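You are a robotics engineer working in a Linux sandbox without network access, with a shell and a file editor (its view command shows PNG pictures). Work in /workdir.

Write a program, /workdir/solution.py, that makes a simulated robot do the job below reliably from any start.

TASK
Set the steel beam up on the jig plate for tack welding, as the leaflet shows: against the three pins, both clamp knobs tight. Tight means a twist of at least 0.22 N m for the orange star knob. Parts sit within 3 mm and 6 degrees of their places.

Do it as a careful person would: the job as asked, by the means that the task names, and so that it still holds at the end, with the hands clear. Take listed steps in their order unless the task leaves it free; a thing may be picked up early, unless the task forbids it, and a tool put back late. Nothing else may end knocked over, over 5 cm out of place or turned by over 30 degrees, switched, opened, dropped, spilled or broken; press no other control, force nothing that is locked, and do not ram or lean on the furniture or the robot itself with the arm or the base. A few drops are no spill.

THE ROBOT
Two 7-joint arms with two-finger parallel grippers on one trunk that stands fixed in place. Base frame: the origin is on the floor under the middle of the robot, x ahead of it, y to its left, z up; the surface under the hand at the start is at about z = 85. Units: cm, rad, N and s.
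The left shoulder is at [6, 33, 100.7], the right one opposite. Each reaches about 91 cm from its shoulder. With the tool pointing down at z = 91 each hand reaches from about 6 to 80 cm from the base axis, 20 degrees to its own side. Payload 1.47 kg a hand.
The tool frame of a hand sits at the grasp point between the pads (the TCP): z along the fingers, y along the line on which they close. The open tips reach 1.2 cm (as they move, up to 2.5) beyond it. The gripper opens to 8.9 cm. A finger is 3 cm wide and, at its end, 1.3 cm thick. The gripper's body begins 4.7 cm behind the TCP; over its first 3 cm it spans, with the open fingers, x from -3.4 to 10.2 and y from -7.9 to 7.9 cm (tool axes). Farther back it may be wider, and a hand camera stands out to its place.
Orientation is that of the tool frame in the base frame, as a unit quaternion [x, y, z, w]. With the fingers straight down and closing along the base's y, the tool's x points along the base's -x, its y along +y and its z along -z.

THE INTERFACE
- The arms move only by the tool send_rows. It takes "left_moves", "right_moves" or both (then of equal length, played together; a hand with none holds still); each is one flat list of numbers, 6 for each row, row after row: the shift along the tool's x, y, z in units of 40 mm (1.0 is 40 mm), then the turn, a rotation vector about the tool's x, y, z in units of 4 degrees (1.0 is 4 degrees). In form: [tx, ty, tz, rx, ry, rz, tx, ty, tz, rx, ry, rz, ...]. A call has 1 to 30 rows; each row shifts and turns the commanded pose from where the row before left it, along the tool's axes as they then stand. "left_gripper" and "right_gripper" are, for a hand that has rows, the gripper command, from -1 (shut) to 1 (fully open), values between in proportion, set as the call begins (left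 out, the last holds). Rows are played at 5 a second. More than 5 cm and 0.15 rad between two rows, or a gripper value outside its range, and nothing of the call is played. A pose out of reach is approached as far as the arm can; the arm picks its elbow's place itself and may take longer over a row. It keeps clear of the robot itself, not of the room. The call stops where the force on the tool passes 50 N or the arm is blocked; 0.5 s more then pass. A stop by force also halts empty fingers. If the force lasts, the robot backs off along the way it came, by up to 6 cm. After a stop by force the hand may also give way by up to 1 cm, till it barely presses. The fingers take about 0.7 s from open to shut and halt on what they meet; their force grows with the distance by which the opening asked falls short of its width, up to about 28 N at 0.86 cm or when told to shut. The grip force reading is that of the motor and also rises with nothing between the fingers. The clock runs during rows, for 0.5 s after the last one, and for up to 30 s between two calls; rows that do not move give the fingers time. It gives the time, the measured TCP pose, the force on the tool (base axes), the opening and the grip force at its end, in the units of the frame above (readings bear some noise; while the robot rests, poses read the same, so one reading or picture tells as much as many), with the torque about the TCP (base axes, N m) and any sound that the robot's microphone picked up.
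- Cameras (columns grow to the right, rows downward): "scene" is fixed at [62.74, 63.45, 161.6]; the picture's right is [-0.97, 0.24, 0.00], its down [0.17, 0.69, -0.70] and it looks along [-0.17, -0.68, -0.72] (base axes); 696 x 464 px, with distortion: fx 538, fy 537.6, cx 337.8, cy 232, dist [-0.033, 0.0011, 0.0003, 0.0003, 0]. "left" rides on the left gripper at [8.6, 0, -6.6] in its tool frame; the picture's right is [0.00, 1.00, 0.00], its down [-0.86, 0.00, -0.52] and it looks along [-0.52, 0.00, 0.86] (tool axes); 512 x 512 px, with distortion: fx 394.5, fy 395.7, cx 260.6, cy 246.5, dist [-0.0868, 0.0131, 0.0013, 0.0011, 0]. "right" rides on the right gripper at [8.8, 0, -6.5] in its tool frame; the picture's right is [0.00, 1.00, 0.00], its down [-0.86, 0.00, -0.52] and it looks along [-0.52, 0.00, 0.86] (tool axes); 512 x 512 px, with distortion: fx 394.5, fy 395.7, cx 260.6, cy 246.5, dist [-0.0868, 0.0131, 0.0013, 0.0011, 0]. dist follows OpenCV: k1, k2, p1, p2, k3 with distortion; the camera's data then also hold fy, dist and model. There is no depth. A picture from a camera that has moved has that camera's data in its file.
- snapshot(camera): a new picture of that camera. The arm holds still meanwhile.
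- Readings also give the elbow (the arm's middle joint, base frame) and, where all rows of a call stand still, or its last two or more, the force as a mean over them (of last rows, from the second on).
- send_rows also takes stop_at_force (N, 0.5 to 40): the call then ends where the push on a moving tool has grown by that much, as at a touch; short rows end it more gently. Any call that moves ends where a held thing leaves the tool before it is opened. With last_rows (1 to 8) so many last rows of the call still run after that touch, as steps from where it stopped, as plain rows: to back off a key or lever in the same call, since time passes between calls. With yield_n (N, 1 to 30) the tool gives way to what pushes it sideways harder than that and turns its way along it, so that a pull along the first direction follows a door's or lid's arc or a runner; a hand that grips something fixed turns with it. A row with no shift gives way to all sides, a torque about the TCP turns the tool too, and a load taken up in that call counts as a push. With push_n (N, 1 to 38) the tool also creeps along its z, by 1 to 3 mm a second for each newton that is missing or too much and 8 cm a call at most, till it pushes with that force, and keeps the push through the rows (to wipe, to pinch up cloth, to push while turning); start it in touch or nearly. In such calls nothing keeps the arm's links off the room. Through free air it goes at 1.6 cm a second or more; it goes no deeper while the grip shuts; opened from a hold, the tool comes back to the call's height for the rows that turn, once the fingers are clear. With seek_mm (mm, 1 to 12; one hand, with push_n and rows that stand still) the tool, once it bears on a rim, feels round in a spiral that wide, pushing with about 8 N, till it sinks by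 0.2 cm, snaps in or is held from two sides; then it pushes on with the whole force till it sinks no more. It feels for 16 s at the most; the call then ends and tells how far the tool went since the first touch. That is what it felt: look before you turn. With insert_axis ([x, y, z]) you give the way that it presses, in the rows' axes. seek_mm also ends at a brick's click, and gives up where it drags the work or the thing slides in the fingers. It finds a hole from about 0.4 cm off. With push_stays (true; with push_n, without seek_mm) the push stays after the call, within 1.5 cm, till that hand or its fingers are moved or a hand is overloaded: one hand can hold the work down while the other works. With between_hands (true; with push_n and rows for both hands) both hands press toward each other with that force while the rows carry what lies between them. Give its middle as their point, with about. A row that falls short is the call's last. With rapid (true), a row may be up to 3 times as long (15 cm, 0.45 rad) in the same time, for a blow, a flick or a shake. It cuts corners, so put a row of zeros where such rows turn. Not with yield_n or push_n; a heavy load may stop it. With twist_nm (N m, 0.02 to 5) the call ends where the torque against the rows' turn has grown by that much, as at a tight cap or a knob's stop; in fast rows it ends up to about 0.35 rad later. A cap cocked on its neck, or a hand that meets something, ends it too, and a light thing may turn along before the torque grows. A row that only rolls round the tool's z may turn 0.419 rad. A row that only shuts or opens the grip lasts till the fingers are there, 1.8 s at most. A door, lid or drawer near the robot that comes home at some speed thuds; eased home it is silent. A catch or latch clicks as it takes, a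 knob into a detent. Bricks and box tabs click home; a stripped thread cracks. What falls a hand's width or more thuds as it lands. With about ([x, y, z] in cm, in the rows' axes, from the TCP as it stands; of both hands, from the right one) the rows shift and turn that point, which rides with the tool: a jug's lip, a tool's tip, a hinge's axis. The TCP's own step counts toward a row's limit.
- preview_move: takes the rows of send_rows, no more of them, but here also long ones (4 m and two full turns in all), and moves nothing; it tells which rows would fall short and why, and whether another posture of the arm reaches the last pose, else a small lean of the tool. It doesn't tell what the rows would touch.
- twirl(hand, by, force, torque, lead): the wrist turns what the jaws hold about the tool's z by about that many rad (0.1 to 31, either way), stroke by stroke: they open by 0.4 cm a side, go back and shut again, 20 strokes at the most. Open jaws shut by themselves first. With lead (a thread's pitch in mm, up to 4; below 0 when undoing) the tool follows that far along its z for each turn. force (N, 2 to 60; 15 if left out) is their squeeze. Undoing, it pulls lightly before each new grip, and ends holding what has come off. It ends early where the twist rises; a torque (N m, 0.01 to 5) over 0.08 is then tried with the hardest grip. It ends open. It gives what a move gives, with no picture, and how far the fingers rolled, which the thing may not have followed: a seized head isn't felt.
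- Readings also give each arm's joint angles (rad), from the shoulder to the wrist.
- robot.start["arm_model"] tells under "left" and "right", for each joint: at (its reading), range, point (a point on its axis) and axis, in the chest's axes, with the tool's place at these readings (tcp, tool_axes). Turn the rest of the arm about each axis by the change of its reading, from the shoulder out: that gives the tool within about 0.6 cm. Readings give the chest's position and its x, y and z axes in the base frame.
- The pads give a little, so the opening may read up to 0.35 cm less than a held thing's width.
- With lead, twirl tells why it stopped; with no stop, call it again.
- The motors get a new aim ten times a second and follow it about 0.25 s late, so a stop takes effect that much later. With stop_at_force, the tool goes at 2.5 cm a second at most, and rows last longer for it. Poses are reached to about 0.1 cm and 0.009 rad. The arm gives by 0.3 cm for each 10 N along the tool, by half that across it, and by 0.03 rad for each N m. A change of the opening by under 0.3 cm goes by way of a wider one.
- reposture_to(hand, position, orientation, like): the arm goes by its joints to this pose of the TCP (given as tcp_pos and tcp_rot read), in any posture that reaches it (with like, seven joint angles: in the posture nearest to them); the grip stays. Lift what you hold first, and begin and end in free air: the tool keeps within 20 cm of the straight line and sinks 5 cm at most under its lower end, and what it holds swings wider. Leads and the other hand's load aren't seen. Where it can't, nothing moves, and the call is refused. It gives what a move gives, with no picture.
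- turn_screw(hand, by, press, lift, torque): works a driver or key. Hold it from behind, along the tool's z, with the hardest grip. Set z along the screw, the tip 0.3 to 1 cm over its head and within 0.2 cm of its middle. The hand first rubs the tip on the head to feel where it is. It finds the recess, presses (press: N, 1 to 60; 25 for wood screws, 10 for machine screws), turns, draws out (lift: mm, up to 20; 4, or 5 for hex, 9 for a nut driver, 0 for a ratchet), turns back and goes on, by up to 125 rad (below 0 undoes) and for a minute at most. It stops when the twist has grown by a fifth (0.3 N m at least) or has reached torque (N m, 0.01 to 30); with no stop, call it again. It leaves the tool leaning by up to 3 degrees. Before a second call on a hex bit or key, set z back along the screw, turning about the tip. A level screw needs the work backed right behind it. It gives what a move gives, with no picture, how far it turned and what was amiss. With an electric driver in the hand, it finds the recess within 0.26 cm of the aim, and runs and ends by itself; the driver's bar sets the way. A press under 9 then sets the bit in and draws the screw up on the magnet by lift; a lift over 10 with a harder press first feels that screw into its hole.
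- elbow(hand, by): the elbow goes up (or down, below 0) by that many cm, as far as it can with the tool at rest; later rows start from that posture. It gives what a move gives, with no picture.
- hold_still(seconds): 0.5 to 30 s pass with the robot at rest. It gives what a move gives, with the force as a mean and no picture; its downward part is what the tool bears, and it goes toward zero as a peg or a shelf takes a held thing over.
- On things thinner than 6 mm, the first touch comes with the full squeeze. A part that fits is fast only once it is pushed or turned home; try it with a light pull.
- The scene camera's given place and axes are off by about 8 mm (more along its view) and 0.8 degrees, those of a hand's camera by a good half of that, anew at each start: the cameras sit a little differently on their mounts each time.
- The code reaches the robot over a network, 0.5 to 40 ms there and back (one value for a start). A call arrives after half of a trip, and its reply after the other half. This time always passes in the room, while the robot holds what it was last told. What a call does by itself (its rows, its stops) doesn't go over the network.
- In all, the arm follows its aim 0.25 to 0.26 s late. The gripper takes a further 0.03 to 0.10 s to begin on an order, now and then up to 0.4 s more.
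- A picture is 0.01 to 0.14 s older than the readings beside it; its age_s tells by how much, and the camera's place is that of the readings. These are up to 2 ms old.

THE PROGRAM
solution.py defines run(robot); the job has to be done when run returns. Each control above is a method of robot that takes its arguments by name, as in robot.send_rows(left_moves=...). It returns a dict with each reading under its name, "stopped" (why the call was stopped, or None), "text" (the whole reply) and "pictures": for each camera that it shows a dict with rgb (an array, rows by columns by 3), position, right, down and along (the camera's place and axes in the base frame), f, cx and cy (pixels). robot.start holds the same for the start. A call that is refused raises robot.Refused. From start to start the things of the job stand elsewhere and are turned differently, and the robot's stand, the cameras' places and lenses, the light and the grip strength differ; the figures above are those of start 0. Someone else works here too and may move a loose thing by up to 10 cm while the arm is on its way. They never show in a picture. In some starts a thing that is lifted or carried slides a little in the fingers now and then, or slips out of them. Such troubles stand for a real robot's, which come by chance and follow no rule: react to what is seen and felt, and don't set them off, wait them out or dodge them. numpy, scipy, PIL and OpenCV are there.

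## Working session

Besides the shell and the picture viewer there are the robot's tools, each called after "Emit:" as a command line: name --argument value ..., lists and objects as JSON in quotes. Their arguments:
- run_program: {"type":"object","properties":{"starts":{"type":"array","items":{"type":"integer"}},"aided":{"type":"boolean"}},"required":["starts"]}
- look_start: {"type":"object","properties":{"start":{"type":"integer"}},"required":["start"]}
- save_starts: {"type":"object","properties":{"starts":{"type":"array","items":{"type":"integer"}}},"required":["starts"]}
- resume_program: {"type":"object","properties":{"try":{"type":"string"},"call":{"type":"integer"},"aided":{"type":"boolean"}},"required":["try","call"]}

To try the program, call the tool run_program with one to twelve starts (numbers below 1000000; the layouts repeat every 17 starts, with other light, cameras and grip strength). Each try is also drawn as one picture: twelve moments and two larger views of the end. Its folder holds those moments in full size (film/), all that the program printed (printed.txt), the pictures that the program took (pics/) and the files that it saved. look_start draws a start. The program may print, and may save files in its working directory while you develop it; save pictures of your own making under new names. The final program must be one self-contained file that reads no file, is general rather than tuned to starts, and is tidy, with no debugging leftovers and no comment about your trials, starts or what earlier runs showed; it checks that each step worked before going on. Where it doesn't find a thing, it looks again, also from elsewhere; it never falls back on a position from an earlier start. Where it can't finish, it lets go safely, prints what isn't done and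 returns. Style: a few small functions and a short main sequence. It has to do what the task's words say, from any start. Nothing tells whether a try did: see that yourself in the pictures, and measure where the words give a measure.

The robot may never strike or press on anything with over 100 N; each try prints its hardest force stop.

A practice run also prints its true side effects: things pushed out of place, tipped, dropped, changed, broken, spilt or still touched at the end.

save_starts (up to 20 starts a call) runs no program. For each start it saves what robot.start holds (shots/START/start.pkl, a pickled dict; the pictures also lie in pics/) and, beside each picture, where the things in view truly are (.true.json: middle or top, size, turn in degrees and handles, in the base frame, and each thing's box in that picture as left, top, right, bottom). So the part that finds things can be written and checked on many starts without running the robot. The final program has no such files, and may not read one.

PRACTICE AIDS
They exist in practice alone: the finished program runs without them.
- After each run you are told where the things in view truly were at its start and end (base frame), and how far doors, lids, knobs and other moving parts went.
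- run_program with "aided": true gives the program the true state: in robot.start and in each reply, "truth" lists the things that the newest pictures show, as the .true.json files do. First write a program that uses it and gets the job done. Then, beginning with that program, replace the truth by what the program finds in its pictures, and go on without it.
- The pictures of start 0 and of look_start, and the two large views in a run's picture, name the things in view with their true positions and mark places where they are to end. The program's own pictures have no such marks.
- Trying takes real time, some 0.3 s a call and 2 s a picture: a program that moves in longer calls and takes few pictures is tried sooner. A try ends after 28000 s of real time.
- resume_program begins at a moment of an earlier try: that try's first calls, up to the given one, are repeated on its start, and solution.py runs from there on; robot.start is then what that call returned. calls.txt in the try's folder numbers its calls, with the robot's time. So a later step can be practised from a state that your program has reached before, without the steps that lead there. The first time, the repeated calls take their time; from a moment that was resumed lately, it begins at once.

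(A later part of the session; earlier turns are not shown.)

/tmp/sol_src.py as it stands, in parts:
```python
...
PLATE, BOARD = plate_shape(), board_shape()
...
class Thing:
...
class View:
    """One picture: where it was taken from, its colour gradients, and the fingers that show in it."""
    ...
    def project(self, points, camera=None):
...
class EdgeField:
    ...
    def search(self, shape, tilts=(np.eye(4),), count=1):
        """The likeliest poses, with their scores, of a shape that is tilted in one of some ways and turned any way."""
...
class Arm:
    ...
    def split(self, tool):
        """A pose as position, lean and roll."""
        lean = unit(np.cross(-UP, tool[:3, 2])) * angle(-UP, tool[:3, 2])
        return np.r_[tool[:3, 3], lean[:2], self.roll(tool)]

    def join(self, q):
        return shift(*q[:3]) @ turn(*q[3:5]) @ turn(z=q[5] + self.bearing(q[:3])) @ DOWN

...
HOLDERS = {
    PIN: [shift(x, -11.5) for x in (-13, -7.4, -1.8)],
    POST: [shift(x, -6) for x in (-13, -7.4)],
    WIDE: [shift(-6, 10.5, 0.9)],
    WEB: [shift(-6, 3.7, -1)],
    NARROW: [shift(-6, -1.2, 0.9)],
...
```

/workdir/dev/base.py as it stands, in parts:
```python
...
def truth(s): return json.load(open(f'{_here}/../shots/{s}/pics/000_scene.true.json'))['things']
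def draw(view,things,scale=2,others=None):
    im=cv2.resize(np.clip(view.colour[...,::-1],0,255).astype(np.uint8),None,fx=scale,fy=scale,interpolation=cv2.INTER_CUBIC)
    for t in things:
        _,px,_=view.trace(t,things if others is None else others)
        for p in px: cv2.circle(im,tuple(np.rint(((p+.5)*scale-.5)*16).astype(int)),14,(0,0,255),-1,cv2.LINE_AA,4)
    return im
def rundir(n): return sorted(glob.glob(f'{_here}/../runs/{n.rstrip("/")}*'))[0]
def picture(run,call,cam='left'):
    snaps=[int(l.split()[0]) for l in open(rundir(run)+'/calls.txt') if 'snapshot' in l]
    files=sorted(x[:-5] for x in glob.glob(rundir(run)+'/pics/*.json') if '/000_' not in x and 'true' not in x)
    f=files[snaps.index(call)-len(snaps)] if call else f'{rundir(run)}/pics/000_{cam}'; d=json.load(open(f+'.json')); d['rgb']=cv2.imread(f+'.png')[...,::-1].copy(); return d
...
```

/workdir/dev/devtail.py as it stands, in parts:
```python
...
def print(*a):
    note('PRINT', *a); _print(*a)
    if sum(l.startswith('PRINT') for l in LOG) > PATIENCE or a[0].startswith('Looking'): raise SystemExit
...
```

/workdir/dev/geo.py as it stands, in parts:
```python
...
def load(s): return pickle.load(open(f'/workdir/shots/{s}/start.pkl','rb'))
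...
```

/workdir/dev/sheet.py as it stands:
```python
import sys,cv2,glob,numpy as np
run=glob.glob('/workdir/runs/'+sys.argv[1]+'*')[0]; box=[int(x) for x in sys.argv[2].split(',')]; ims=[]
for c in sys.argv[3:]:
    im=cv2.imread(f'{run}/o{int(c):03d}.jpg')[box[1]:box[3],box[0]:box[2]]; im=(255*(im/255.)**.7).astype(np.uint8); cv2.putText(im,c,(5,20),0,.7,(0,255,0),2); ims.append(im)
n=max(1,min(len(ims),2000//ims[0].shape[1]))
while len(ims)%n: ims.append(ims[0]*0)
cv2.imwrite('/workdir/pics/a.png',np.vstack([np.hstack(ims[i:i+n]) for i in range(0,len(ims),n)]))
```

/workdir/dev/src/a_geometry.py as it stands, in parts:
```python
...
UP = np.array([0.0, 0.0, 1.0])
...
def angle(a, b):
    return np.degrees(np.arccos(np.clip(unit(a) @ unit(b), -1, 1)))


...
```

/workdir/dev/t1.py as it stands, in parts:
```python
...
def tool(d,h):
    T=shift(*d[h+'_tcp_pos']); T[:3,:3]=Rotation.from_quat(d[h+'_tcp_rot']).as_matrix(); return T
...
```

Emit:
run_program --starts '[0,4,7,12]'

```text
start 0: the program ran to its end; ended at 429 s after 214 calls; force stops 0; side effects: none; picture: runs/016_start0/film.png
truly, at the start (base frame, cm): jig plate middle [67.2, 10.6, 87.8], turned -135.0 degrees; black locating pin middle [45.3, 5.0, 87.8], turned -135.0 degrees; black locating pin middle [41.3, 1.0, 87.8], turned -135.0 degrees; black locating pin middle [37.3, -3.0, 87.8], turned -135.0 degrees; wide flange middle [55.9, -15.5, 88.2], turned -135.0 degrees; notched web middle [51.1, -10.7, 88.2], turned -135.0 degrees; blued gusset middle [46.0, -24.7, 87.6], turned -45.0 degrees; blued gusset middle [42.4, -28.3, 87.6], turned -45.0 degrees; narrow flange middle [47.6, -7.3, 88.2], turned -135.0 degrees; silver heel post middle [49.1, 1.1, 87.7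], turned -135.0 degrees; gold clamp strap middle [37.9, -16.6, 88.2], turned -135.0 degrees; silver heel post middle [67.4, -8.2, 87.1], turned 63.0 degrees; gold clamp strap middle [34.3, -20.2, 88.2], turned -135.0 degrees; orange star knob middle [38.5, -9.4, 88.3], turned -109.0 degrees; orange star knob middle [27.6, -13.1, 88.3], turned -135.0 degrees; jig parts board middle [44.2, -12.4, 86.7], turned -135.0 degrees
truly, at the end (base frame, cm): jig plate middle [67.2, 10.6, 87.8], turned -135.0 degrees; black locating pin middle [76.0, 8.8, 87.7], turned -150.0 degrees; black locating pin middle [69.0, 1.8, 87.7], turned -124.0 degrees; black locating pin middle [76.0, 15.9, 87.7], turned -120.0 degrees; wide flange middle [69.7, 8.2, 87.2], turned -135.0 degrees; notched web middle [69.7, 8.2, 89.7], turned -135.0 degrees; blued gusset middle [74.9, 13.4, 89.7], turned -45.0 degrees; blued gusset middle [64.5, 2.9, 89.7], turned -46.0 degrees; narrow flange middle [47.6, -7.3, 88.2], turned -135.0 degrees; silver heel post middle [58.4, 12.4, 87.6], turned -120.0 degrees; gold clamp strap middle [68.3, 16.6, 88.7], turned -135.0 degrees; silver heel post middle [65.4, 19.5, 87.6], turned 87.0 degrees; gold clamp strap middle [61.3, 9.5, 88.7], turned -135.0 degrees; orange star knob middle [38.5, -9.4, 88.3], turned -109.0 degrees; orange star knob middle [27.6, -13.1, 88.3], turned -135.0 degrees; jig parts board middle [44.2, -12.4, 86.7], turned -135.0 degrees
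truly, parts that move: teaching monitor turns from -8 (shut) to 3 (open) degrees: 0 at the start, 0 to 0 on the way, 0 at the end
Trying again: the gusset slipped from the fingers.
end t 429.40 calls 214 real 709.98 cpu 94.86

start 4: the program ran to its end; ended at 484 s after 250 calls; force stops 0; side effects: none; picture: runs/016_start4/film.png
truly, at the start (base frame, cm): jig plate middle [74.2, 3.5, 87.8], turned -135.0 degrees; black locating pin middle [52.3, -2.1, 87.8], turned -135.0 degrees; black locating pin middle [48.4, -6.1, 87.8], turned -135.0 degrees; black locating pin middle [44.4, -10.0, 87.8], turned -135.0 degrees; wide flange middle [62.9, -22.6, 88.2], turned -135.0 degrees; notched web middle [58.1, -17.8, 88.2], turned -135.0 degrees; blued gusset middle [53.0, -31.8, 87.6], turned -45.0 degrees; blued gusset middle [49.5, -35.3, 87.6], turned -45.0 degrees; narrow flange middle [54.7, -14.3, 88.2], turned -135.0 degrees; silver heel post middle [56.2, -6.0, 87.7], turned -135.0 degrees; gold clamp strap middle [44.9, -23.7, 88.2], turned -135.0 degrees; silver heel post middle [52.3, -10.0, 87.7], turned -135.0 degrees; gold clamp strap middle [41.4, -27.2, 88.2], turned -135.0 degrees; orange star knob middle [39.5, -15.4, 88.3], turned -135.0 degrees; orange star knob middle [34.7, -20.2, 88.3], turned -135.0 degrees; jig parts board middle [51.3, -19.4, 86.7], turned -135.0 degrees
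truly, at the end (base frame, cm): jig plate middle [67.7, 9.5, 87.8], turned -156.0 degrees; black locating pin middle [75.3, 4.7, 87.7], turned -69.0 degrees; black locating pin middle [66.2, 0.6, 87.7], turned -124.0 degrees; black locating pin middle [77.8, 11.4, 87.7], turned -96.0 degrees; wide flange middle [69.2, 6.4, 87.2], turned -156.0 degrees; notched web middle [69.2, 6.4, 89.7], turned -156.0 degrees; blued gusset middle [62.4, 3.3, 89.7], turned -66.0 degrees; blued gusset middle [76.0, 9.4, 89.7], turned -65.0 degrees; silver heel post middle [69.1, 18.4, 87.6], turned -110.0 degrees; gold clamp strap middle [70.8, 14.7, 88.7], turned -156.0 degrees; silver heel post middle [60.0, 14.3, 87.6], turned -109.0 degrees; gold clamp strap middle [61.7, 10.5, 88.7], turned -156.0 degrees; orange star knob middle [39.2, -15.3, 88.3], turned -134.0 degrees; jig parts board middle [51.1, -19.2, 86.7], turned -134.0 degrees; jig leaflet middle [82.7, -26.1, 98.3], turned -135.0 degrees
truly, parts that move: teaching monitor turns from -8 (shut) to 3 (open) degrees: 0 at the start, 0 to 0 on the way, 0 at the end
end t 484.20 calls 250 real 757.63 cpu 73.26

start 7: the program ran to its end; ended at 421 s after 214 calls; force stops 0; side effects: none; picture: runs/016_start7/film.png
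truly, at the start (base frame, cm): jig plate middle [72.3, 33.9, 87.8], turned 39.0 degrees; black locating pin middle [52.3, 26.2, 87.8], turned -135.0 degrees; black locating pin middle [48.4, 22.2, 87.8], turned -135.0 degrees; black locating pin middle [44.4, 18.2, 87.8], turned -135.0 degrees; wide flange middle [62.9, 5.7, 88.2], turned -135.0 degrees; notched web middle [58.1, 10.5, 88.2], turned -135.0 degrees; blued gusset middle [53.0, -3.5, 87.6], turned -45.0 degrees; blued gusset middle [49.5, -7.1, 87.6], turned -45.0 degrees; narrow flange middle [54.7, 13.9, 88.2], turned -135.0 degrees; silver heel post middle [56.2, 22.3, 87.7], turned -135.0 degrees; gold clamp strap middle [44.9, 4.6, 88.2], turned -135.0 degrees; silver heel post middle [52.3, 18.3, 87.7], turned -135.0 degrees; gold clamp strap middle [39.4, 0.6, 87.8], turned 41.0 degrees; orange star knob middle [39.5, 12.9, 88.3], turned -135.0 degrees; orange star knob middle [34.6, 8.1, 88.3], turned -135.0 degrees; jig parts board middle [51.3, 8.8, 86.7], turned -135.0 degrees
truly, at the end (base frame, cm): jig plate middle [69.1, 35.4, 87.8], turned 36.0 degrees; black locating pin middle [60.7, 38.6, 87.7], turned -112.0 degrees; black locating pin middle [68.8, 44.4, 87.7], turned -112.0 degrees; black locating pin middle [59.5, 31.6, 87.7], turned -114.0 degrees; wide flange middle [67.0, 38.2, 87.2], turned 36.0 degrees; notched web middle [67.0, 38.2, 89.7], turned -145.0 degrees; blued gusset middle [61.0, 33.9, 89.7], turned -54.0 degrees; blued gusset middle [73.0, 42.4, 89.7], turned -54.0 degrees; narrow flange middle [54.7, 13.9, 88.2], turned -135.0 degrees; silver heel post middle [69.4, 26.4, 87.6], turned -129.0 degrees; gold clamp strap middle [67.1, 29.7, 88.7], turned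 36.0 degrees; silver heel post middle [77.6, 32.3, 87.6], turned -99.0 degrees; gold clamp strap middle [75.1, 35.5, 88.7], turned 36.0 degrees; orange star knob middle [39.5, 12.9, 88.3], turned -135.0 degrees; orange star knob middle [34.6, 8.1, 88.3], turned -135.0 degrees; jig leaflet middle [82.7, 2.1, 98.3], turned -135.0 degrees
end t 421.30 calls 214 real 693.75 cpu 84.64

start 12: the program ran to its end; ended at 867 s after 341 calls; force stops 0; side effects: none; picture: runs/016_start12/film.png
truly, at the start (base frame, cm): jig plate middle [66.7, 26.4, 87.8], turned -137.0 degrees; black locating pin middle [48.8, 15.6, 87.8], turned -135.0 degrees; black locating pin middle [44.8, 11.6, 87.8], turned -135.0 degrees; black locating pin middle [40.9, 7.6, 87.8], turned -135.0 degrees; wide flange middle [59.4, -4.9, 88.2], turned -135.0 degrees; notched web middle [54.6, -0.1, 88.2], turned -135.0 degrees; blued gusset middle [49.5, -14.1, 87.6], turned -45.0 degrees; blued gusset middle [46.0, -17.7, 87.6], turned -45.0 degrees; narrow flange middle [51.1, 3.3, 88.2], turned -135.0 degrees; silver heel post middle [52.7, 11.7, 87.7], turned -135.0 degrees; gold clamp strap middle [41.4, -6.0, 88.2], turned -135.0 degrees; silver heel post middle [80.0, 14.5, 87.1], turned 130.0 degrees; gold clamp strap middle [37.9, -9.6, 88.2], turned -135.0 degrees; orange star knob middle [35.9, 2.3, 88.3], turned -135.0 degrees; orange star knob middle [30.3, -3.7, 88.3], turned -136.0 degrees; jig parts board middle [47.7, -1.8, 86.7], turned -135.0 degrees
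truly, at the end (base frame, cm): jig plate middle [66.7, 26.4, 87.8], turned -137.0 degrees; black locating pin middle [75.5, 24.3, 87.7], turned -105.0 degrees; black locating pin middle [68.1, 17.5, 87.7], turned -126.0 degrees; black locating pin middle [75.7, 31.4, 87.7], turned -107.0 degrees; wide flange middle [69.1, 23.9, 87.2], turned -137.0 degrees; notched web middle [69.1, 23.9, 89.7], turned -138.0 degrees; blued gusset middle [74.6, 28.9, 89.7], turned -47.0 degrees; blued gusset middle [63.6, 18.9, 89.7], turned -48.0 degrees; narrow flange middle [51.1, 3.3, 88.2], turned -135.0 degrees; silver heel post middle [57.9, 28.5, 87.6], turned -122.0 degrees; gold clamp strap middle [68.1, 32.3, 88.7], turned -137.0 degrees; silver heel post middle [65.2, 35.3, 87.6], turned 144.0 degrees; gold clamp strap middle [60.7, 25.6, 88.7], turned -137.0 degrees; orange star knob middle [35.9, 2.3, 88.3], turned -135.0 degrees; jig parts board middle [47.7, -1.8, 86.7], turned -135.0 degrees; jig leaflet middle [79.2, -8.4, 98.3], turned -135.0 degrees
truly, parts that move: teaching monitor turns from -8 (shut) to 3 (open) degrees: 0 at the start, 0 to 0 on the way, 0 at the end
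Trying again: the gusset does not go in.
end t 867.20 calls 341 real 1460.70 cpu 268.42
```

```bash
cd /workdir/dev; ./lg 016_start0 | grep -v "^found\|^follow jig" | sed -n '/step 4/,/step 9/p' | cut -c1-150; echo ------; ./lg 016_start12 | grep -v "^found\|^follow jig" | sed -n '/^line/,/step 0/p;/step 4/,/step 7/p' | cut -c1-150
```

```text
=== step 4 web call 96 t 224.20 cpu 66.80
plan web left 0.08 width 0.60 final [ 51.04 -10.75  90.26   0.     0.    89.22] NoneType
take web [-0.02  0.02  0.  ] 0.76
gripped [ 0.02  0.02 -0.03] 0.58 [0.3 0.  0. ] False
follow wide flange [ 0.02 -0.02  0.  ] -0.37 0.69
load [-0.01  0.02 -0.  ] [ 0.04 -0.26 -0.01] px 1.15 0.39 0.71
lined up [ 0.02 -0.02  0.66] [-0.04  0.11 -0.19]
lower [-0.01 -0.03 -0.05] [ 0.1  0.3 -2.4] True
slide [-0.03  3.56  0.61] [-7.1  4.  -2.3] False
slide [-0.05  3.56  0.6 ] [-0.5 -0.2 -3.7] True
follow wide flange [0.   0.03 0.  ] -0.03 0.59
confirm web [ 0.04  0.03 -0.01] [ 0.02 -0.01  0.6 ] 0.75
=== step 5 gusset call 112 t 252.70 cpu 71.91
plan gusset left 1.86 width 0.60 final [ 45.79 -24.56  91.33  -5.01  -4.89 189.7 ] NoneType
take gusset [ 0.03 -0.04  0.  ] 0.76
gripped [-0.01  0.08  0.02] 0.59 [0.4 1.1 0.1] False
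PRINT Trying again: the gusset slipped from the fingers.
relocate jig plate [67.2  10.62 86.89] -134.93 0.94
follow wide flange [ 0.03 -0.03  0.  ] 0.38 0.71
relocate parts board [ 44.22 -12.36  86.99] -135.01 0.95
follow heel post [-0.01 -0.01  0.  ] -0.00 0.82
follow narrow flange [-0.03  0.01  0.  ] -0.08 0.84
follow gusset [-0.03  0.02  0.  ] 0.63 0.57
follow clamp strap [-0.02  0.    0.  ] 0.07 0.81
follow clamp strap [-0.02 -0.01  0.  ] 0.11 0.80
follow star knob [-0.01 -0.01  0.  ] 0.53 0.69
follow star knob [-0.06  0.07  0.  ] 0.15 0.70
plan gusset left 2.13 width 0.60 final [ 45.84 -24.69  91.33  -5.04  -4.86 189.35] NoneType
take gusset [ 0.04 -0.03  0.  ] 0.76
gripped [ 0.   -0.02  0.01] 0.59 [-0.7  0.5  0. ] False
follow wide flange [-0.    0.01  0.  ] -0.16 0.68
load [0.   0.01 0.02] [-0.01 -0.34  0.02] px 0.44 0.48 0.42
lined up [0.   0.04 0.18] [-0.03 -0.19 -0.04]
lower [ 0.03  0.04 -0.47] [-0.4 -0.5 -0.7] False
follow wide flange [-0.03 -0.    0.  ] 0.13 0.69
confirm gusset [-0.02  0.04 -0.02] [ 0.53  0.04 -0.37] 0.83
=== step 6 gusset call 145 t 316.00 cpu 82.90
plan gusset left 0.84 width 0.60 final [ 42.24 -28.07  91.33  -4.96  -4.94 194.17] NoneType
take gusset [ 0.04 -0.06  0.  ] 0.82
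gripped [-0.04 -0.04  0.09] 0.60 [-0.7  0.3 -0.1] False
follow wide flange [ 0.   -0.05  0.  ] 0.18 0.68
load [0.06 0.01 0.08] [-0.02  0.09  0.05] px 2.55 0.60 0.62
lined up [0.06 0.   0.3 ] [-0.13 -0.01  0.47]
lower [ 0.07 -0.03 -0.43] [-1.5 -1.7 -0.9] False
follow wide flange [0.01 0.03 0.  ] 0.08 0.67
confirm gusset [ 0.08  0.1  -0.02] [ 0.65 -0.78 -0.94] 0.79
=== step 7 heel post call 159 t 338.40 cpu 84.68
plan heel post left 2.64 width 2.30 final [ 67.06  -7.26  89.6  -24.23  -9.43 144.67] NoneType
take heel post [-0.01 -0.02  0.  ] 0.59
gripped [ 0.04 -0.    0.09] 2.27 [ 0.4  0.1 -0.7] False
follow wide flange [0.08 0.05 0.  ] -0.13 0.79
load [-0. -0.  0.] [ 0.   -1.32  0.  ] px 1.08 0.48 0.59
lined up [-0.03  0.    0.46] [-0.02  0.22 -0.19]
lower [-0.01  0.    0.04] [ 0.5 -0.4 -0.4] True
follow wide flange [-0.04  0.    0.  ] 0.03 0.80
confirm heel post [-0.01 -0.04 -0.04] [-0.55  0.12  0.  ] 0.60
=== step 8 heel post call 172 t 359.30 cpu 86.97
plan heel post left 0.03 width 2.30 final [ 49.16   1.08  89.77  -0.     0.   141.49] NoneType
take heel post [-0.   -0.03  0.  ] 0.56
gripped [ 0.04 -0.02  0.07] 2.30 [ 0.3 -0.8  0.4] False
follow wide flange [-0.01  0.01  0.  ] 0.21 0.88
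load [-0.12  0.01  0.03] [ 0.01 -1.75  0.  ] px 1.67 0.65 0.69
lined up [0.01 0.   0.52] [ 0.   -0.    0.02]
lower [-0.01 -0.01 -0.01] [-0.3 -0.3 -0.1] True
follow wide flange [ 0.02 -0.02  0.  ] -0.09 0.89
confirm heel post [-0.02 -0.01 -0.01] [0.11 0.4  0.  ] 0.70
=== step 9 clamp strap call 186 t 380.20 cpu 89.80
------
line -19.90 60.43 -19.60
line 17.80 59.33 17.30
likeliest heel post 0.48 [ 60.63 -11.08  85.78]
examine heel post [ 60.37 -11.59  85.64] tilt 57.42 0.20
likeliest star knob 0.55 [62.73 -9.39 87.04]
examine star knob [63.03 -8.97 86.65] tilt 46.66 0.23
likeliest heel post 0.82 [80.01 14.58 87.07]
examine heel post [80.29 14.85 86.8 ] tilt 8.12 0.17
likeliest star knob 0.45 [83.34 10.4  88.11]
likeliest heel post 0.40 [48.6  -1.38 90.79]
likeliest star knob 0.38 [ 60.3  -11.62  87.51]
likeliest heel post 0.81 [85.51 20.92 87.06]
examine heel post [85.47 20.9  87.07] tilt 0.00 0.78
likeliest star knob 0.55 [64.35  6.37 86.82]
examine star knob [64.41  6.27 86.61] tilt 134.60 0.22
likeliest star knob 0.36 [51.17  0.48 88.78]
likeliest star knob 0.36 [54.21 18.69 86.53]
likeliest star knob 0.55 [55.75  2.66 88.36]
examine star knob [55.25  3.08 88.7 ] tilt 51.33 0.22
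likeliest star knob 0.74 [30.38 -3.75 88.4 ]
examine star knob [30.36 -3.72 88.3 ] tilt 0.00 0.64
short 0.00
=== step 0 locating pin call 103 t 379.70 cpu 203.30
lined up [-0.01  0.02  0.48] [-0.1  -0.03  0.01]
lower [ 0.03 -0.03 -0.  ] [-3.4  0.6  0.5] True
confirm locating pin [0.01 0.05 0.01] [ 0.09  0.64 -0.  ] 0.84
=== step 1 locating pin call 116 t 402.20 cpu 205.91
plan locating pin left 0.03 width 2.46 final [ 44.79  11.63  90.07  -0.     0.   119.19] NoneType
take locating pin [ 0.07 -0.06  0.  ] 0.83
gripped [-0.01 -0.08 -0.06] 2.47 [-1.1 -0.5  0. ] False
load [-0.17 -0.03  0.04] [ 0.02 -1.65  0.  ] px 2.81 0.37 0.64
lined up [0.01 0.04 0.47] [0.05 0.25 0.07]
lower [-0.04 -0.03  1.09] [-0.5 -1.5 -0.2] True
seek {'seek_mm': 4} [-0.06 -0.03 -0.07] [-0.5 -0.3 -0.4]
lower [-0.06 -0.03 -0.07] [-0.4  0.5  0. ] True
confirm locating pin [ 0.02 -0.02 -0.01] [ 0.11  0.47 -0.  ] 0.87
=== step 2 locating pin call 131 t 427.30 cpu 208.63
plan locating pin left 0.61 width 2.46 final [ 40.84   7.63  90.07   0.     0.   111.39] NoneType
take locating pin [ 0.06 -0.    0.  ] 0.86
gripped [0.06 0.07 0.04] 2.47 [ 0.4 -0.5  0.6] False
load [ 0.6   0.02 -0.09] [-0.02 19.47 -0.  ] px 14.83 0.25 0.41
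lined up [-0.03 -0.03  0.58] [ 0.03 -4.76  0.54]
lower [ 0.   -0.04  1.58] [-0.4 -1.2  0.5] True
seek {'seek_mm': 4} [0.17 0.25 1.62] [-2.2 -0.1  6.9]
lower [0.14 0.23 1.6 ] [-1.5 -0.5  0.8] True
seek {'seek_mm': 4} [0.36 0.46 1.65] [-1.   3.4  7.4]
lower [0.48 0.19 1.64] [-0.1  0.4  1.3] True
load [-0.69 -0.03  0.46] [  0.03 -19.13  -0.  ] px 11.27 0.20 0.49
lined up [0.01 0.   0.2 ] [ 0.05  0.2  -0.27]
lower [-0.06  0.15  0.85] [ 0.5  0.3 -2.3] True
seek {'seek_mm': 4} [-0.11  0.09 -0.11] [-0.2  0.5 -1.1]
lower [-0.11  0.08 -0.11] [-0.1  1.1  3.1] False
confirm locating pin [-0.02 -0.02 -0.01] [0.13 0.76 0.  ] 0.81
=== step 3 wide flange call 158 t 506.40 cpu 214.70
plan wide flange left 0.19 width 5.60 final [59.47 -4.88 90.1   0.    0.   80.72] NoneType
take wide flange [-0.02 -0.03  0.  ] 0.86
gripped [0.04 0.03 0.01] 5.60 [ 1.1 -0.3 -0.5] False
load [ 0.05 -0.02  0.01] [ 0.02 -0.64 -0.31] px 2.69 0.62 0.83
lined up [-0.    0.03  0.21] [ 0.15 -0.06  0.04]
lower [-0.56  0.05  0.04] [-1.2 -0.4 -2.8] True
slide [0.21 3.49 0.1 ] [-0.6  0.3 -5.6] True
slide [-0.14  3.5   0.04] [-7.9 -2.  -2.6] False
confirm wide flange [-0.02  0.02 -0.07] [0.12 0.87 0.1 ] 0.91
=== step 4 web call 176 t 536.70 cpu 217.79
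=== step 4 web call 176 t 536.70 cpu 217.79
plan web left 0.07 width 0.60 final [54.64 -0.09 90.27  0.    0.   79.55] NoneType
plan web left 0.07 width 0.60 final [54.64 -0.09 90.27  0.    0.   79.55] NoneType
take web [-0.05 -0.05  0.  ] 0.74
take web [-0.05 -0.05  0.  ] 0.74
gripped [-0.02  0.03 -0.  ] 0.61 [0.8 0.8 0.5] False
gripped [-0.02  0.03 -0.  ] 0.61 [0.8 0.8 0.5] False
follow wide flange [ 0.01 -0.01  0.  ] 0.31 0.84
follow wide flange [ 0.01 -0.01  0.  ] 0.31 0.84
load [-0.02 -0.01 -0.02] [ 0.16 -0.22 -0.35] px 1.78 0.56 0.69
load [-0.02 -0.01 -0.02] [ 0.16 -0.22 -0.35] px 1.78 0.56 0.69
lined up [ 0.01 -0.02  0.58] [-0.43 -0.17  0.  ]
lined up [ 0.01 -0.02  0.58] [-0.43 -0.17  0.  ]
lower [-0.05 -0.06 -0.07] [-0.7  0.4 -1.8] True
lower [-0.05 -0.06 -0.07] [-0.7  0.4 -1.8] True
slide [-0.09  3.57  0.55] [-6.1  5.1 -3. ] False
slide [-0.09  3.57  0.55] [-6.1  5.1 -3. ] False
slide [-0.1   3.57  0.58] [-0.7  0.9 -3.7] True
slide [-0.1   3.57  0.58] [-0.7  0.9 -3.7] True
follow wide flange [ 0.01 -0.    0.  ] 0.10 0.84
follow wide flange [ 0.01 -0.    0.  ] 0.10 0.84
confirm web [-0.    0.04 -0.03] [ 0.48  0.22 -0.3 ] 0.84
confirm web [-0.    0.04 -0.03] [ 0.48  0.22 -0.3 ] 0.84
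=== step 5 gusset call 192 t 564.40 cpu 222.41
=== step 5 gusset call 192 t 564.40 cpu 222.41
plan gusset left 1.24 width 0.60 final [ 49.44 -13.96  91.34  -5.    -4.9  181.62] NoneType
plan gusset left 1.24 width 0.60 final [ 49.44 -13.96  91.34  -5.    -4.9  181.62] NoneType
take gusset [ 0.25 -0.36  0.  ] 0.73
take gusset [ 0.25 -0.36  0.  ] 0.73
gripped [-0.05 -0.01 -0.05] 0.61 [0.2 0.4 0.5] False
gripped [-0.05 -0.01 -0.05] 0.61 [0.2 0.4 0.5] False
follow wide flange [0.08 0.02 0.  ] -0.33 0.81
follow wide flange [0.08 0.02 0.  ] -0.33 0.81
load [-0.05 -0.04  0.03] [ 0.1  -0.35 -0.02] px 1.09 0.46 0.62
load [-0.05 -0.04  0.03] [ 0.1  -0.35 -0.02] px 1.09 0.46 0.62
lined up [-0.05  0.02  0.26] [-0.19  0.08 -0.08]
lined up [-0.05  0.02  0.26] [-0.19  0.08 -0.08]
lower [-0.02  0.02  0.33] [-0.9 -1.   0.4] True
lower [-0.02  0.02  0.33] [-0.9 -1.   0.4] True
seek {} [0.02 0.02 2.17] [-4.5 -1.4  8. ]
seek {} [0.02 0.02 2.17] [-4.5 -1.4  8. ]
lower [0.03 0.02 0.33] [-1.1 -0.3  0.6] True
lower [0.03 0.02 0.33] [-1.1 -0.3  0.6] True
seek {'seek_mm': 2} [ 0.08 -0.02  2.15] [-0.6 -0.2  7.3]
seek {'seek_mm': 2} [ 0.08 -0.02  2.15] [-0.6 -0.2  7.3]
lower [0.06 0.01 0.3 ] [-1.7  0.2  0.9] True
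lower [0.06 0.01 0.3 ] [-1.7  0.2  0.9] True
follow wide flange [ 0.   -0.01  0.  ] -0.03 0.84
follow wide flange [ 0.   -0.01  0.  ] -0.03 0.84
load [-0.14 -0.01 -0.1 ] [ 0.02 -0.78 -0.05] px 4.28 0.60 0.61
load [-0.14 -0.01 -0.1 ] [ 0.02 -0.78 -0.05] px 4.28 0.60 0.61
lined up [-0.03  0.03  0.52] [-0.42 -0.03  0.35]
lined up [-0.03  0.03  0.52] [-0.42 -0.03  0.35]
lower [-0.01  0.    0.37] [-1.  -0.3  1.3] True
lower [-0.01  0.    0.37] [-1.  -0.3  1.3] True
seek {} [0.06 0.01 2.21] [-3.1 -0.9  9.5]
seek {} [0.06 0.01 2.21] [-3.1 -0.9  9.5]
lower [0.06 0.02 0.37] [-1.1 -0.1  1.1] True
lower [0.06 0.02 0.37] [-1.1 -0.1  1.1] True
seek {'seek_mm': 2} [ 0.13 -0.06  2.22] [-6.6 -3.2  8.6]
seek {'seek_mm': 2} [ 0.13 -0.06  2.22] [-6.6 -3.2  8.6]
lower [ 0.14 -0.11  0.37] [-1.3 -0.3  1.2] True
lower [ 0.14 -0.11  0.37] [-1.3 -0.3  1.2] True
PRINT Trying again: the gusset does not go in.
PRINT Trying again: the gusset does not go in.
lay down [-3.27 -7.36  0.04] [ 44.8    5.89  92.94  -6.74  -1.59 138.36]
lay down [-3.27 -7.36  0.04] [ 44.8    5.89  92.94  -6.74  -1.59 138.36]
load [-0.29 -0.01 -0.17] [ 0.02 -0.4  -0.04] px 8.33 0.58 0.71
load [-0.29 -0.01 -0.17] [ 0.02 -0.4  -0.04] px 8.33 0.58 0.71
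lower [-0.04  0.03  0.14] [-0.3 -1.1  0.4] True
lower [-0.04  0.03  0.14] [-0.3 -1.1  0.4] True
relocate jig plate [66.71 26.43 86.9 ] -136.69 0.93
relocate jig plate [66.71 26.43 86.9 ] -136.69 0.93
follow wide flange [-0.01 -0.06  0.  ] -0.12 0.77
follow wide flange [-0.01 -0.06  0.  ] -0.12 0.77
relocate parts board [47.78 -1.77 87.  ] -134.61 0.96
relocate parts board [47.78 -1.77 87.  ] -134.61 0.96
follow heel post [0.01 0.01 0.  ] -0.00 0.84
follow heel post [0.01 0.01 0.  ] -0.00 0.84
follow narrow flange [-0.03  0.04  0.  ] 0.03 0.85
follow narrow flange [-0.03  0.04  0.  ] 0.03 0.85
follow gusset [-0.01  0.04  0.  ] 1.53 0.66
follow gusset [-0.01  0.04  0.  ] 1.53 0.66
follow clamp strap [-0.03  0.02  0.  ] 0.08 0.87
follow clamp strap [-0.03  0.02  0.  ] 0.08 0.87
follow clamp strap [-0.01  0.05  0.  ] -0.26 0.73
follow clamp strap [-0.01  0.05  0.  ] -0.26 0.73
follow star knob [-0.02  0.03  0.  ] -0.57 0.73
follow star knob [-0.02  0.03  0.  ] -0.57 0.73
follow star knob [-0.06 -0.07  0.  ] -0.93 0.72
follow star knob [-0.06 -0.07  0.  ] -0.93 0.72
likeliest gusset 0.72 [44.75  5.85 89.18]
likeliest gusset 0.72 [44.75  5.85 89.18]
examine gusset [44.76  5.87 89.2 ] tilt 0.00 0.66
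examine gusset [44.76  5.87 89.2 ] tilt 0.00 0.66
plan gusset left 0.88 width 0.60 final [ 44.69   6.12  92.94  -6.78  -1.75 139.25] NoneType
plan gusset left 0.88 width 0.60 final [ 44.69   6.12  92.94  -6.78  -1.75 139.25] NoneType
take gusset [ 0.06 -0.02  0.  ] 0.81
take gusset [ 0.06 -0.02  0.  ] 0.81
gripped [ 0.02  0.03 -0.03] 0.61 [ 0.  -0.1  0.1] False
gripped [ 0.02  0.03 -0.03] 0.61 [ 0.  -0.1  0.1] False
follow wide flange [ 0.03 -0.03  0.  ] -0.07 0.80
follow wide flange [ 0.03 -0.03  0.  ] -0.07 0.80
load [ 0.01 -0.01  0.02] [ 0.02  0.51 -0.04] px 0.45 0.69 0.68
load [ 0.01 -0.01  0.02] [ 0.02  0.51 -0.04] px 0.45 0.69 0.68
lined up [-0.01  0.05  0.57] [-0.15  0.44  0.06]
lined up [-0.01  0.05  0.57] [-0.15  0.44  0.06]
lower [ 0.01 -0.02 -0.5 ] [-0.6  0.4 -1.3] False
lower [ 0.01 -0.02 -0.5 ] [-0.6  0.4 -1.3] False
follow wide flange [-0.    0.03  0.  ] -0.05 0.77
follow wide flange [-0.    0.03  0.  ] -0.05 0.77
confirm gusset [-0.11  0.09 -0.01] [ 0.65  0.72 -0.56] 0.88
confirm gusset [-0.11  0.09 -0.01] [ 0.65  0.72 -0.56] 0.88
=== step 6 gusset call 263 t 743.10 cpu 255.96
=== step 6 gusset call 263 t 743.10 cpu 255.96
plan gusset left 0.85 width 0.60 final [ 45.92 -17.51  91.34  -4.89  -5.01 187.41] NoneType
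plan gusset left 0.85 width 0.60 final [ 45.92 -17.51  91.34  -4.89  -5.01 187.41] NoneType
take gusset [-0.11  0.02  0.  ] 0.88
take gusset [-0.11  0.02  0.  ] 0.88
gripped [-0.05  0.03  0.01] 0.58 [ 0.5 -1.1  0. ] False
gripped [-0.05  0.03  0.01] 0.58 [ 0.5 -1.1  0. ] False
follow wide flange [-0.04  0.    0.  ] 0.24 0.84
follow wide flange [-0.04  0.    0.  ] 0.24 0.84
load [ 0.08 -0.    0.01] [0.02 0.18 0.05] px 1.79 0.63 0.65
load [ 0.08 -0.    0.01] [0.02 0.18 0.05] px 1.79 0.63 0.65
lined up [-0.04 -0.    0.57] [ 0.07  0.1  -0.11]
lined up [-0.04 -0.    0.57] [ 0.07  0.1  -0.11]
lower [-0.02  0.04  0.91] [-2.6 -1.5 -0.1] True
lower [-0.02  0.04  0.91] [-2.6 -1.5 -0.1] True
seek {} [ 0.08 -0.02  2.74] [-3.6 -1.4  9.4]
seek {} [ 0.08 -0.02  2.74] [-3.6 -1.4  9.4]
lower [-0.02 -0.04 -0.85] [-1.3 -3.2  0.8] True
lower [-0.02 -0.04 -0.85] [-1.3 -3.2  0.8] True
follow wide flange [-0.07  0.05  0.  ] -0.38 0.81
follow wide flange [-0.07  0.05  0.  ] -0.38 0.81
confirm gusset [ 0.04  0.06 -0.01] [ 1.27  0.24 -0.98] 0.80
confirm gusset [ 0.04  0.06 -0.01] [ 1.27  0.24 -0.98] 0.80
=== step 7 heel post call 279 t 770.00 cpu 257.94
=== step 7 heel post call 279 t 770.00 cpu 257.94
plan heel post left 2.67 width 2.30 final [ 84.53  21.16  89.61  -6.77 -25.1  173.49] NoneType
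take heel post [ 0.   -0.02  0.  ] 0.84
gripped [ 0.04 -0.03 -0.06] 2.25 [0.1 0.1 0.3] False
follow wide flange [0.17 0.03 0.  ] -0.01 0.85
load [-0.01 -0.03  0.04] [ 0.01  0.8  -0.  ] px 0.97 0.61 0.70
lined up [ 0.01 -0.03  0.46] [-0.31 -0.12 -0.06]
lower [ 0.01 -0.09  0.06] [-0.9  0.5 -0.3] True
follow wide flange [-0.01 -0.02  0.  ] 0.06 0.87
confirm heel post [-0.02 -0.06 -0.  ] [-1.16  0.34 -0.  ] 0.63
=== step 8 heel post call 294 t 793.30 cpu 260.52
plan heel post left 0.02 width 2.30 final [ 52.64  11.73  89.78  -0.     0.   174.91] NoneType
take heel post [ 0.08 -0.01  0.  ] 0.82
gripped [ 0.03 -0.08 -0.08] 2.31 [-1.  -1.  -0.6] False
follow wide flange [-0.14 -0.06  0.  ] -0.05 0.57
load [-0.1  -0.06 -0.02] [-0.02 -1.69 -0.  ] px 2.90 0.28 0.71
lined up [0.01 0.02 0.13] [ 0.47  0.05 -0.22]
lower [ 0.   -0.06  0.03] [-0.7 -2.2 -0.1] True
follow wide flange [0.01 0.01 0.  ] 0.01 0.53
confirm heel post [-0.03  0.02  0.01] [-0.02  0.22  0.  ] 0.87
=== step 9 clamp strap call 310 t 815.70 cpu 263.01
plan clamp strap left 0.12 width 2.16 final [ 41.5   -6.12  90.38  -0.     0.   183.32] NoneType
take clamp strap [-0.01  0.06  0.  ] 0.71
gripped [ 0.01  0.03 -0.1 ] 2.22 [ 1.1 -0.5  0.1] False
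follow wide flange [0.13 0.02 0.  ] -0.20 0.59
load [ 0.02 -0.04 -0.05] [ 0.01  0.36 -0.15] px 1.69 0.64 0.84
lined up [0.01 0.03 0.2 ] [ 0.27 -0.24  0.38]
lower [0.06 0.01 0.01] [-0.4 -1.  -0.1] True
follow wide flange [0.   0.01 0.  ] 0.04 0.60
confirm clamp strap [-0.08 -0.06 -0.07] [0.06 0.78 0.42] 0.83
=== step 10 clamp strap call 325 t 841.30 cpu 266.17
plan clamp strap left 0.15 width 2.16 final [ 38.    -9.65  90.38  -0.     0.   188.32] NoneType
take clamp strap [-0.03  0.11  0.  ] 0.76
gripped [-0.02 -0.04 -0.01] 2.18 [-0.5 -0.6  0.6] False
follow wide flange [-0.11  0.01  0.  ] -0.20 0.52
load [ 0.03 -0.03 -0.07] [ 0.    0.96 -0.22] px 2.06 0.59 0.87
lined up [-0.02  0.05  0.22] [-0.09 -0.21  0.08]
lower [-0.05  0.07  0.  ] [-1.4 -1.1 -2. ] True
follow wide flange [-0.05 -0.07  0.  ] -0.14 0.64
confirm clamp strap [-0.03 -0.03 -0.06] [-0.81  0.68  0.35] 0.85
=== step 11 star knob call 341 t 867.20 cpu 268.42
end t 867.20 calls 341 real 1460.70 cpu 268.42
```

```bash
cd /workdir/dev; grep -B3 "^load\|^take" ../runs/016_start12/log.txt | grep "snapshot\|^load\|^take" | paste - - | awk '{print $1,$6,$7,$8,$9,$10,$11,$12,$13}' | sed -n '5,7p;12,18p'
```

```text
#133 take locating pin [ 0.06 -0. 0. ]
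#138 load [ 0.6 0.02 -0.09] [-0.02 19.47 -0.
#148 load [-0.69 -0.03 0.46] [ 0.03 -19.13 -0.
#194 take gusset [ 0.25 -0.36 0. ] 0.73
#201 load [-0.05 -0.04 0.03] [ 0.1 -0.35 -0.02]
#212 load [-0.14 -0.01 -0.1 ] [ 0.02 -0.78
#222 load [-0.29 -0.01 -0.17] [ 0.02 -0.4 -0.04]
#251 take gusset [ 0.06 -0.02 0. ] 0.81
#257 load [ 0.01 -0.01 0.02] [ 0.02 0.51
#265 take gusset [-0.11 0.02 0. ] 0.88 
```

```bash
cd /workdir/dev; python sheet.py 016_start12 280,440,760,920 138 148 194 201 212 222 257 251
```

```text
(no output)
```

View /workdir/pics/a.png

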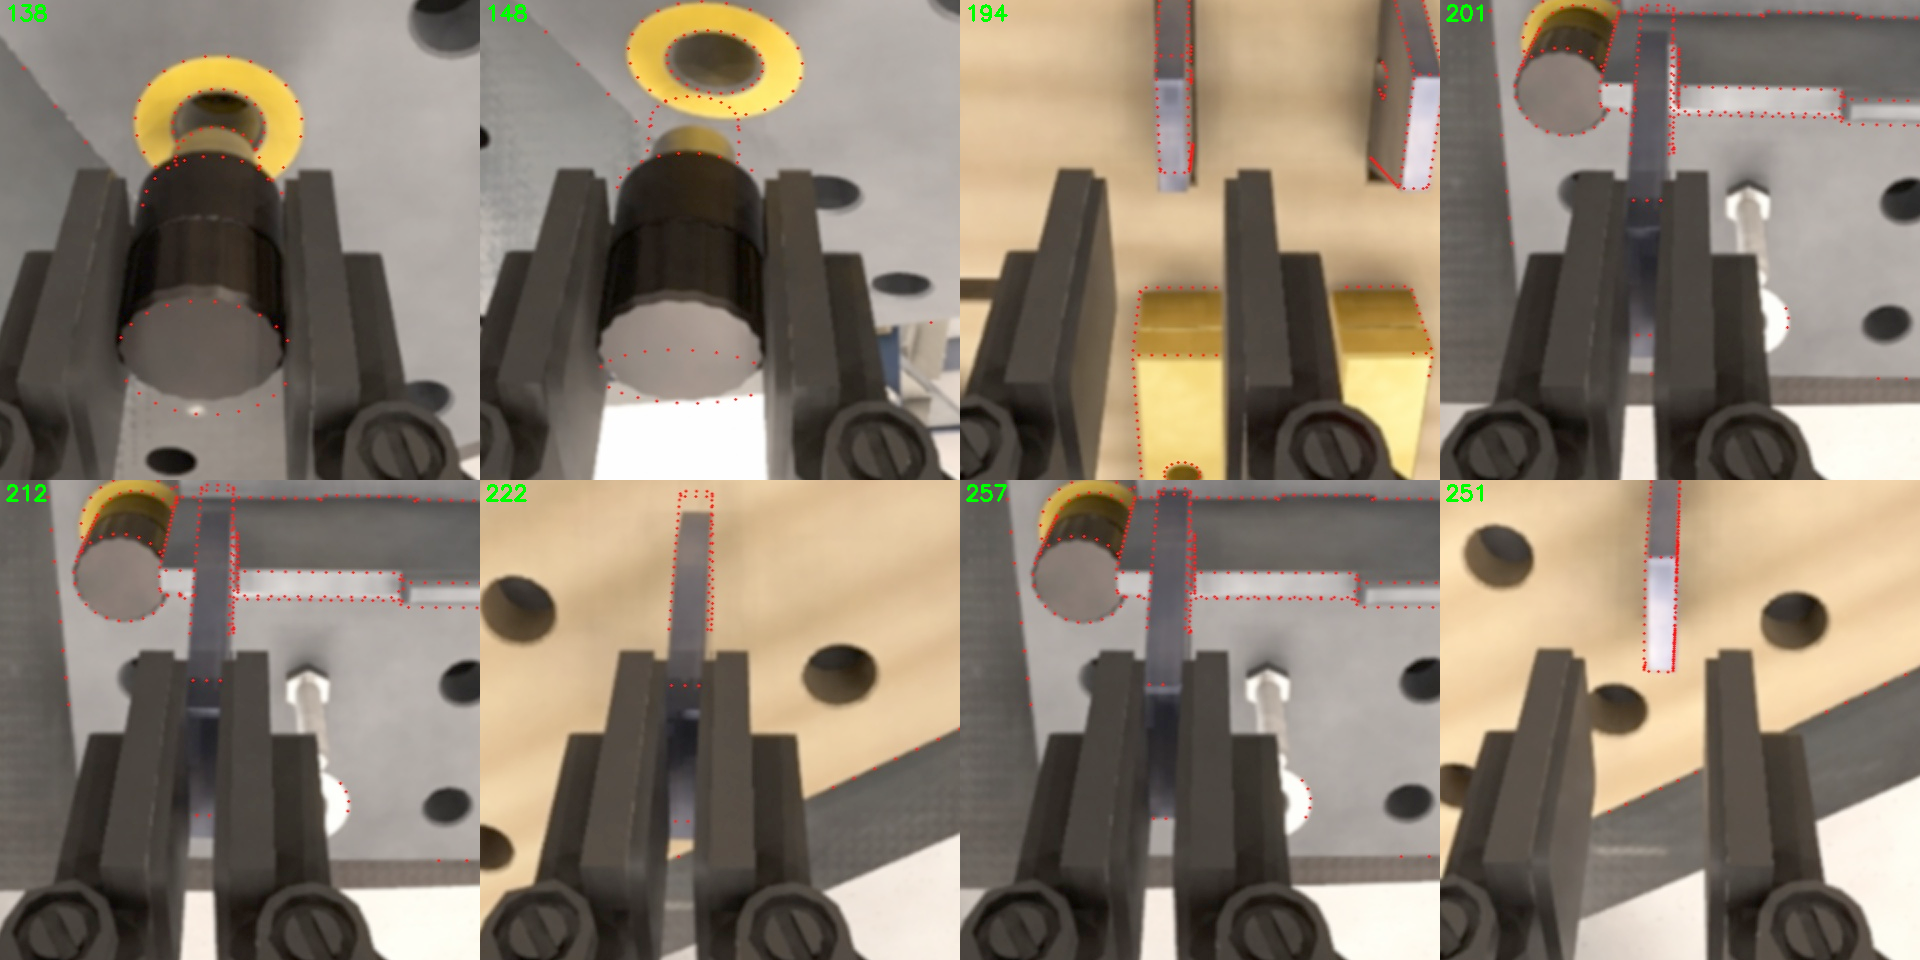

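```bash
cd /workdir/dev; cat > ov.py <<'EOF'
from base import *
SH={s.name:s for s in (PLATE,BOARD,*HOLDERS)}
def loadview(run,call,opening=None):
    d=pickle.load(open(f'{rundir(run)}/o{call:03d}.pkl','rb'))
    if opening is None:
        import re
        w=None
        for l in open(rundir(run)+'/log.txt'):
            m=re.match(r' +#(\d+) t',l)
            if m and int(m[1])>call: break
            if m: w=float(re.search(r' w([\d.-]+) ',l)[1])
        opening=w
    v=View(picture(run,call),d['mount'],d['tool'],opening); v.opening=opening
    return v,[Thing(SH[n],p,f) for n,p,f in d['things']]
def events(run,key):
    out=[];c=None;step=None
    for l in open(rundir(run)+'/log.txt'):
        if 'snapshot' in l: c=int(l.split()[0][1:])
        if l.startswith('=== step'): step=' '.join(l.split()[3:]).split(' call')[0]
        if l.startswith(key): out.append((c,step,l.strip()))
    return out
def crop(v,th,things,half=70,scale=4):
    im=draw(v,[th],scale,things); p=(v.project(th.centre).clip(half,512-half)*scale).astype(int); h=half*scale
    im=im[p[1]-h:p[1]+h,p[0]-h:p[0]+h]; return (255*(im/255.)**.6).astype(np.uint8)
def montage(ims,n=4):
    while len(ims)%n: ims.append(ims[0]*0)
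    cv2.imwrite('/workdir/pics/a.png',np.vstack([np.hstack(ims[i:i+n]) for i in range(0,len(ims),n)]))
EOF
python - <<'EOF'
from ov import *
ims=[]
for run,name,ks in (('016_start7','locating pin',(0,1)),('016_start4','locating pin',(0,1)),('016_start7','heel post',(0,1)),('016_start0','heel post',(0,1))):
    ev=[e for e in events(run,'load') if e[1]==name]
    for k in ks:
        c=ev[k][0]; v,things=loadview(run,c); th=min(things,key=lambda t:norm(t.centre-v.tool[:3,3])); ims.append(crop(v,th,things,80,3)); print(run,ev[k],'%.0f'%angle(-UP,v.tool[:3,2]))
montage(ims)
print([(t['name'],t.get('size'),t.get('foot_top_z')) for t in truth(0) if 'pin' in t['name'] or 'post' in t['name']][2:])
EOF
```

```text
016_start7 (55, 'locating pin', 'load [-0.14  0.01  0.13] [-0.01 -1.85  0.  ] px 1.67 0.34 0.56') 0
016_start7 (68, 'locating pin', 'load [-0.18 -0.01  0.14] [ 0.01 -2.25  0.  ] px 2.13 0.27 0.56') 0
016_start4 (59, 'locating pin', 'load [-0.1  -0.02  0.04] [ 0.02 -1.33 -0.  ] px 1.65 0.53 0.77') 15
016_start4 (76, 'locating pin', 'load [-0.11  0.    0.16] [-0.    2.42 -0.  ] px 1.22 0.37 0.57') 0
016_start7 (163, 'heel post', 'load [-0.08  0.01  0.  ] [-0.   -1.88  0.  ] px 1.44 0.59 0.69') 0
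016_start7 (177, 'heel post', 'load [-0.06  0.03  0.12] [ 0.04 -1.47  0.  ] px 2.85 0.29 0.71') 7
016_start0 (166, 'heel post', 'load [-0. -0.  0.] [ 0.   -1.32  0.  ] px 1.08 0.48 0.59') 26
016_start0 (180, 'heel post', 'load [-0.12  0.01  0.03] [ 0.01 -1.75  0.  ] px 1.67 0.65 0.69') 0
[('black locating pin', [2.5, 2.5, 4.4], [85.6, 90.0]), ('silver heel post', [2.3, 2.3, 4.2], [85.6, 89.8]), ('silver heel post', [2.3, 2.3, 4.2], [85.0, 89.2])]
```

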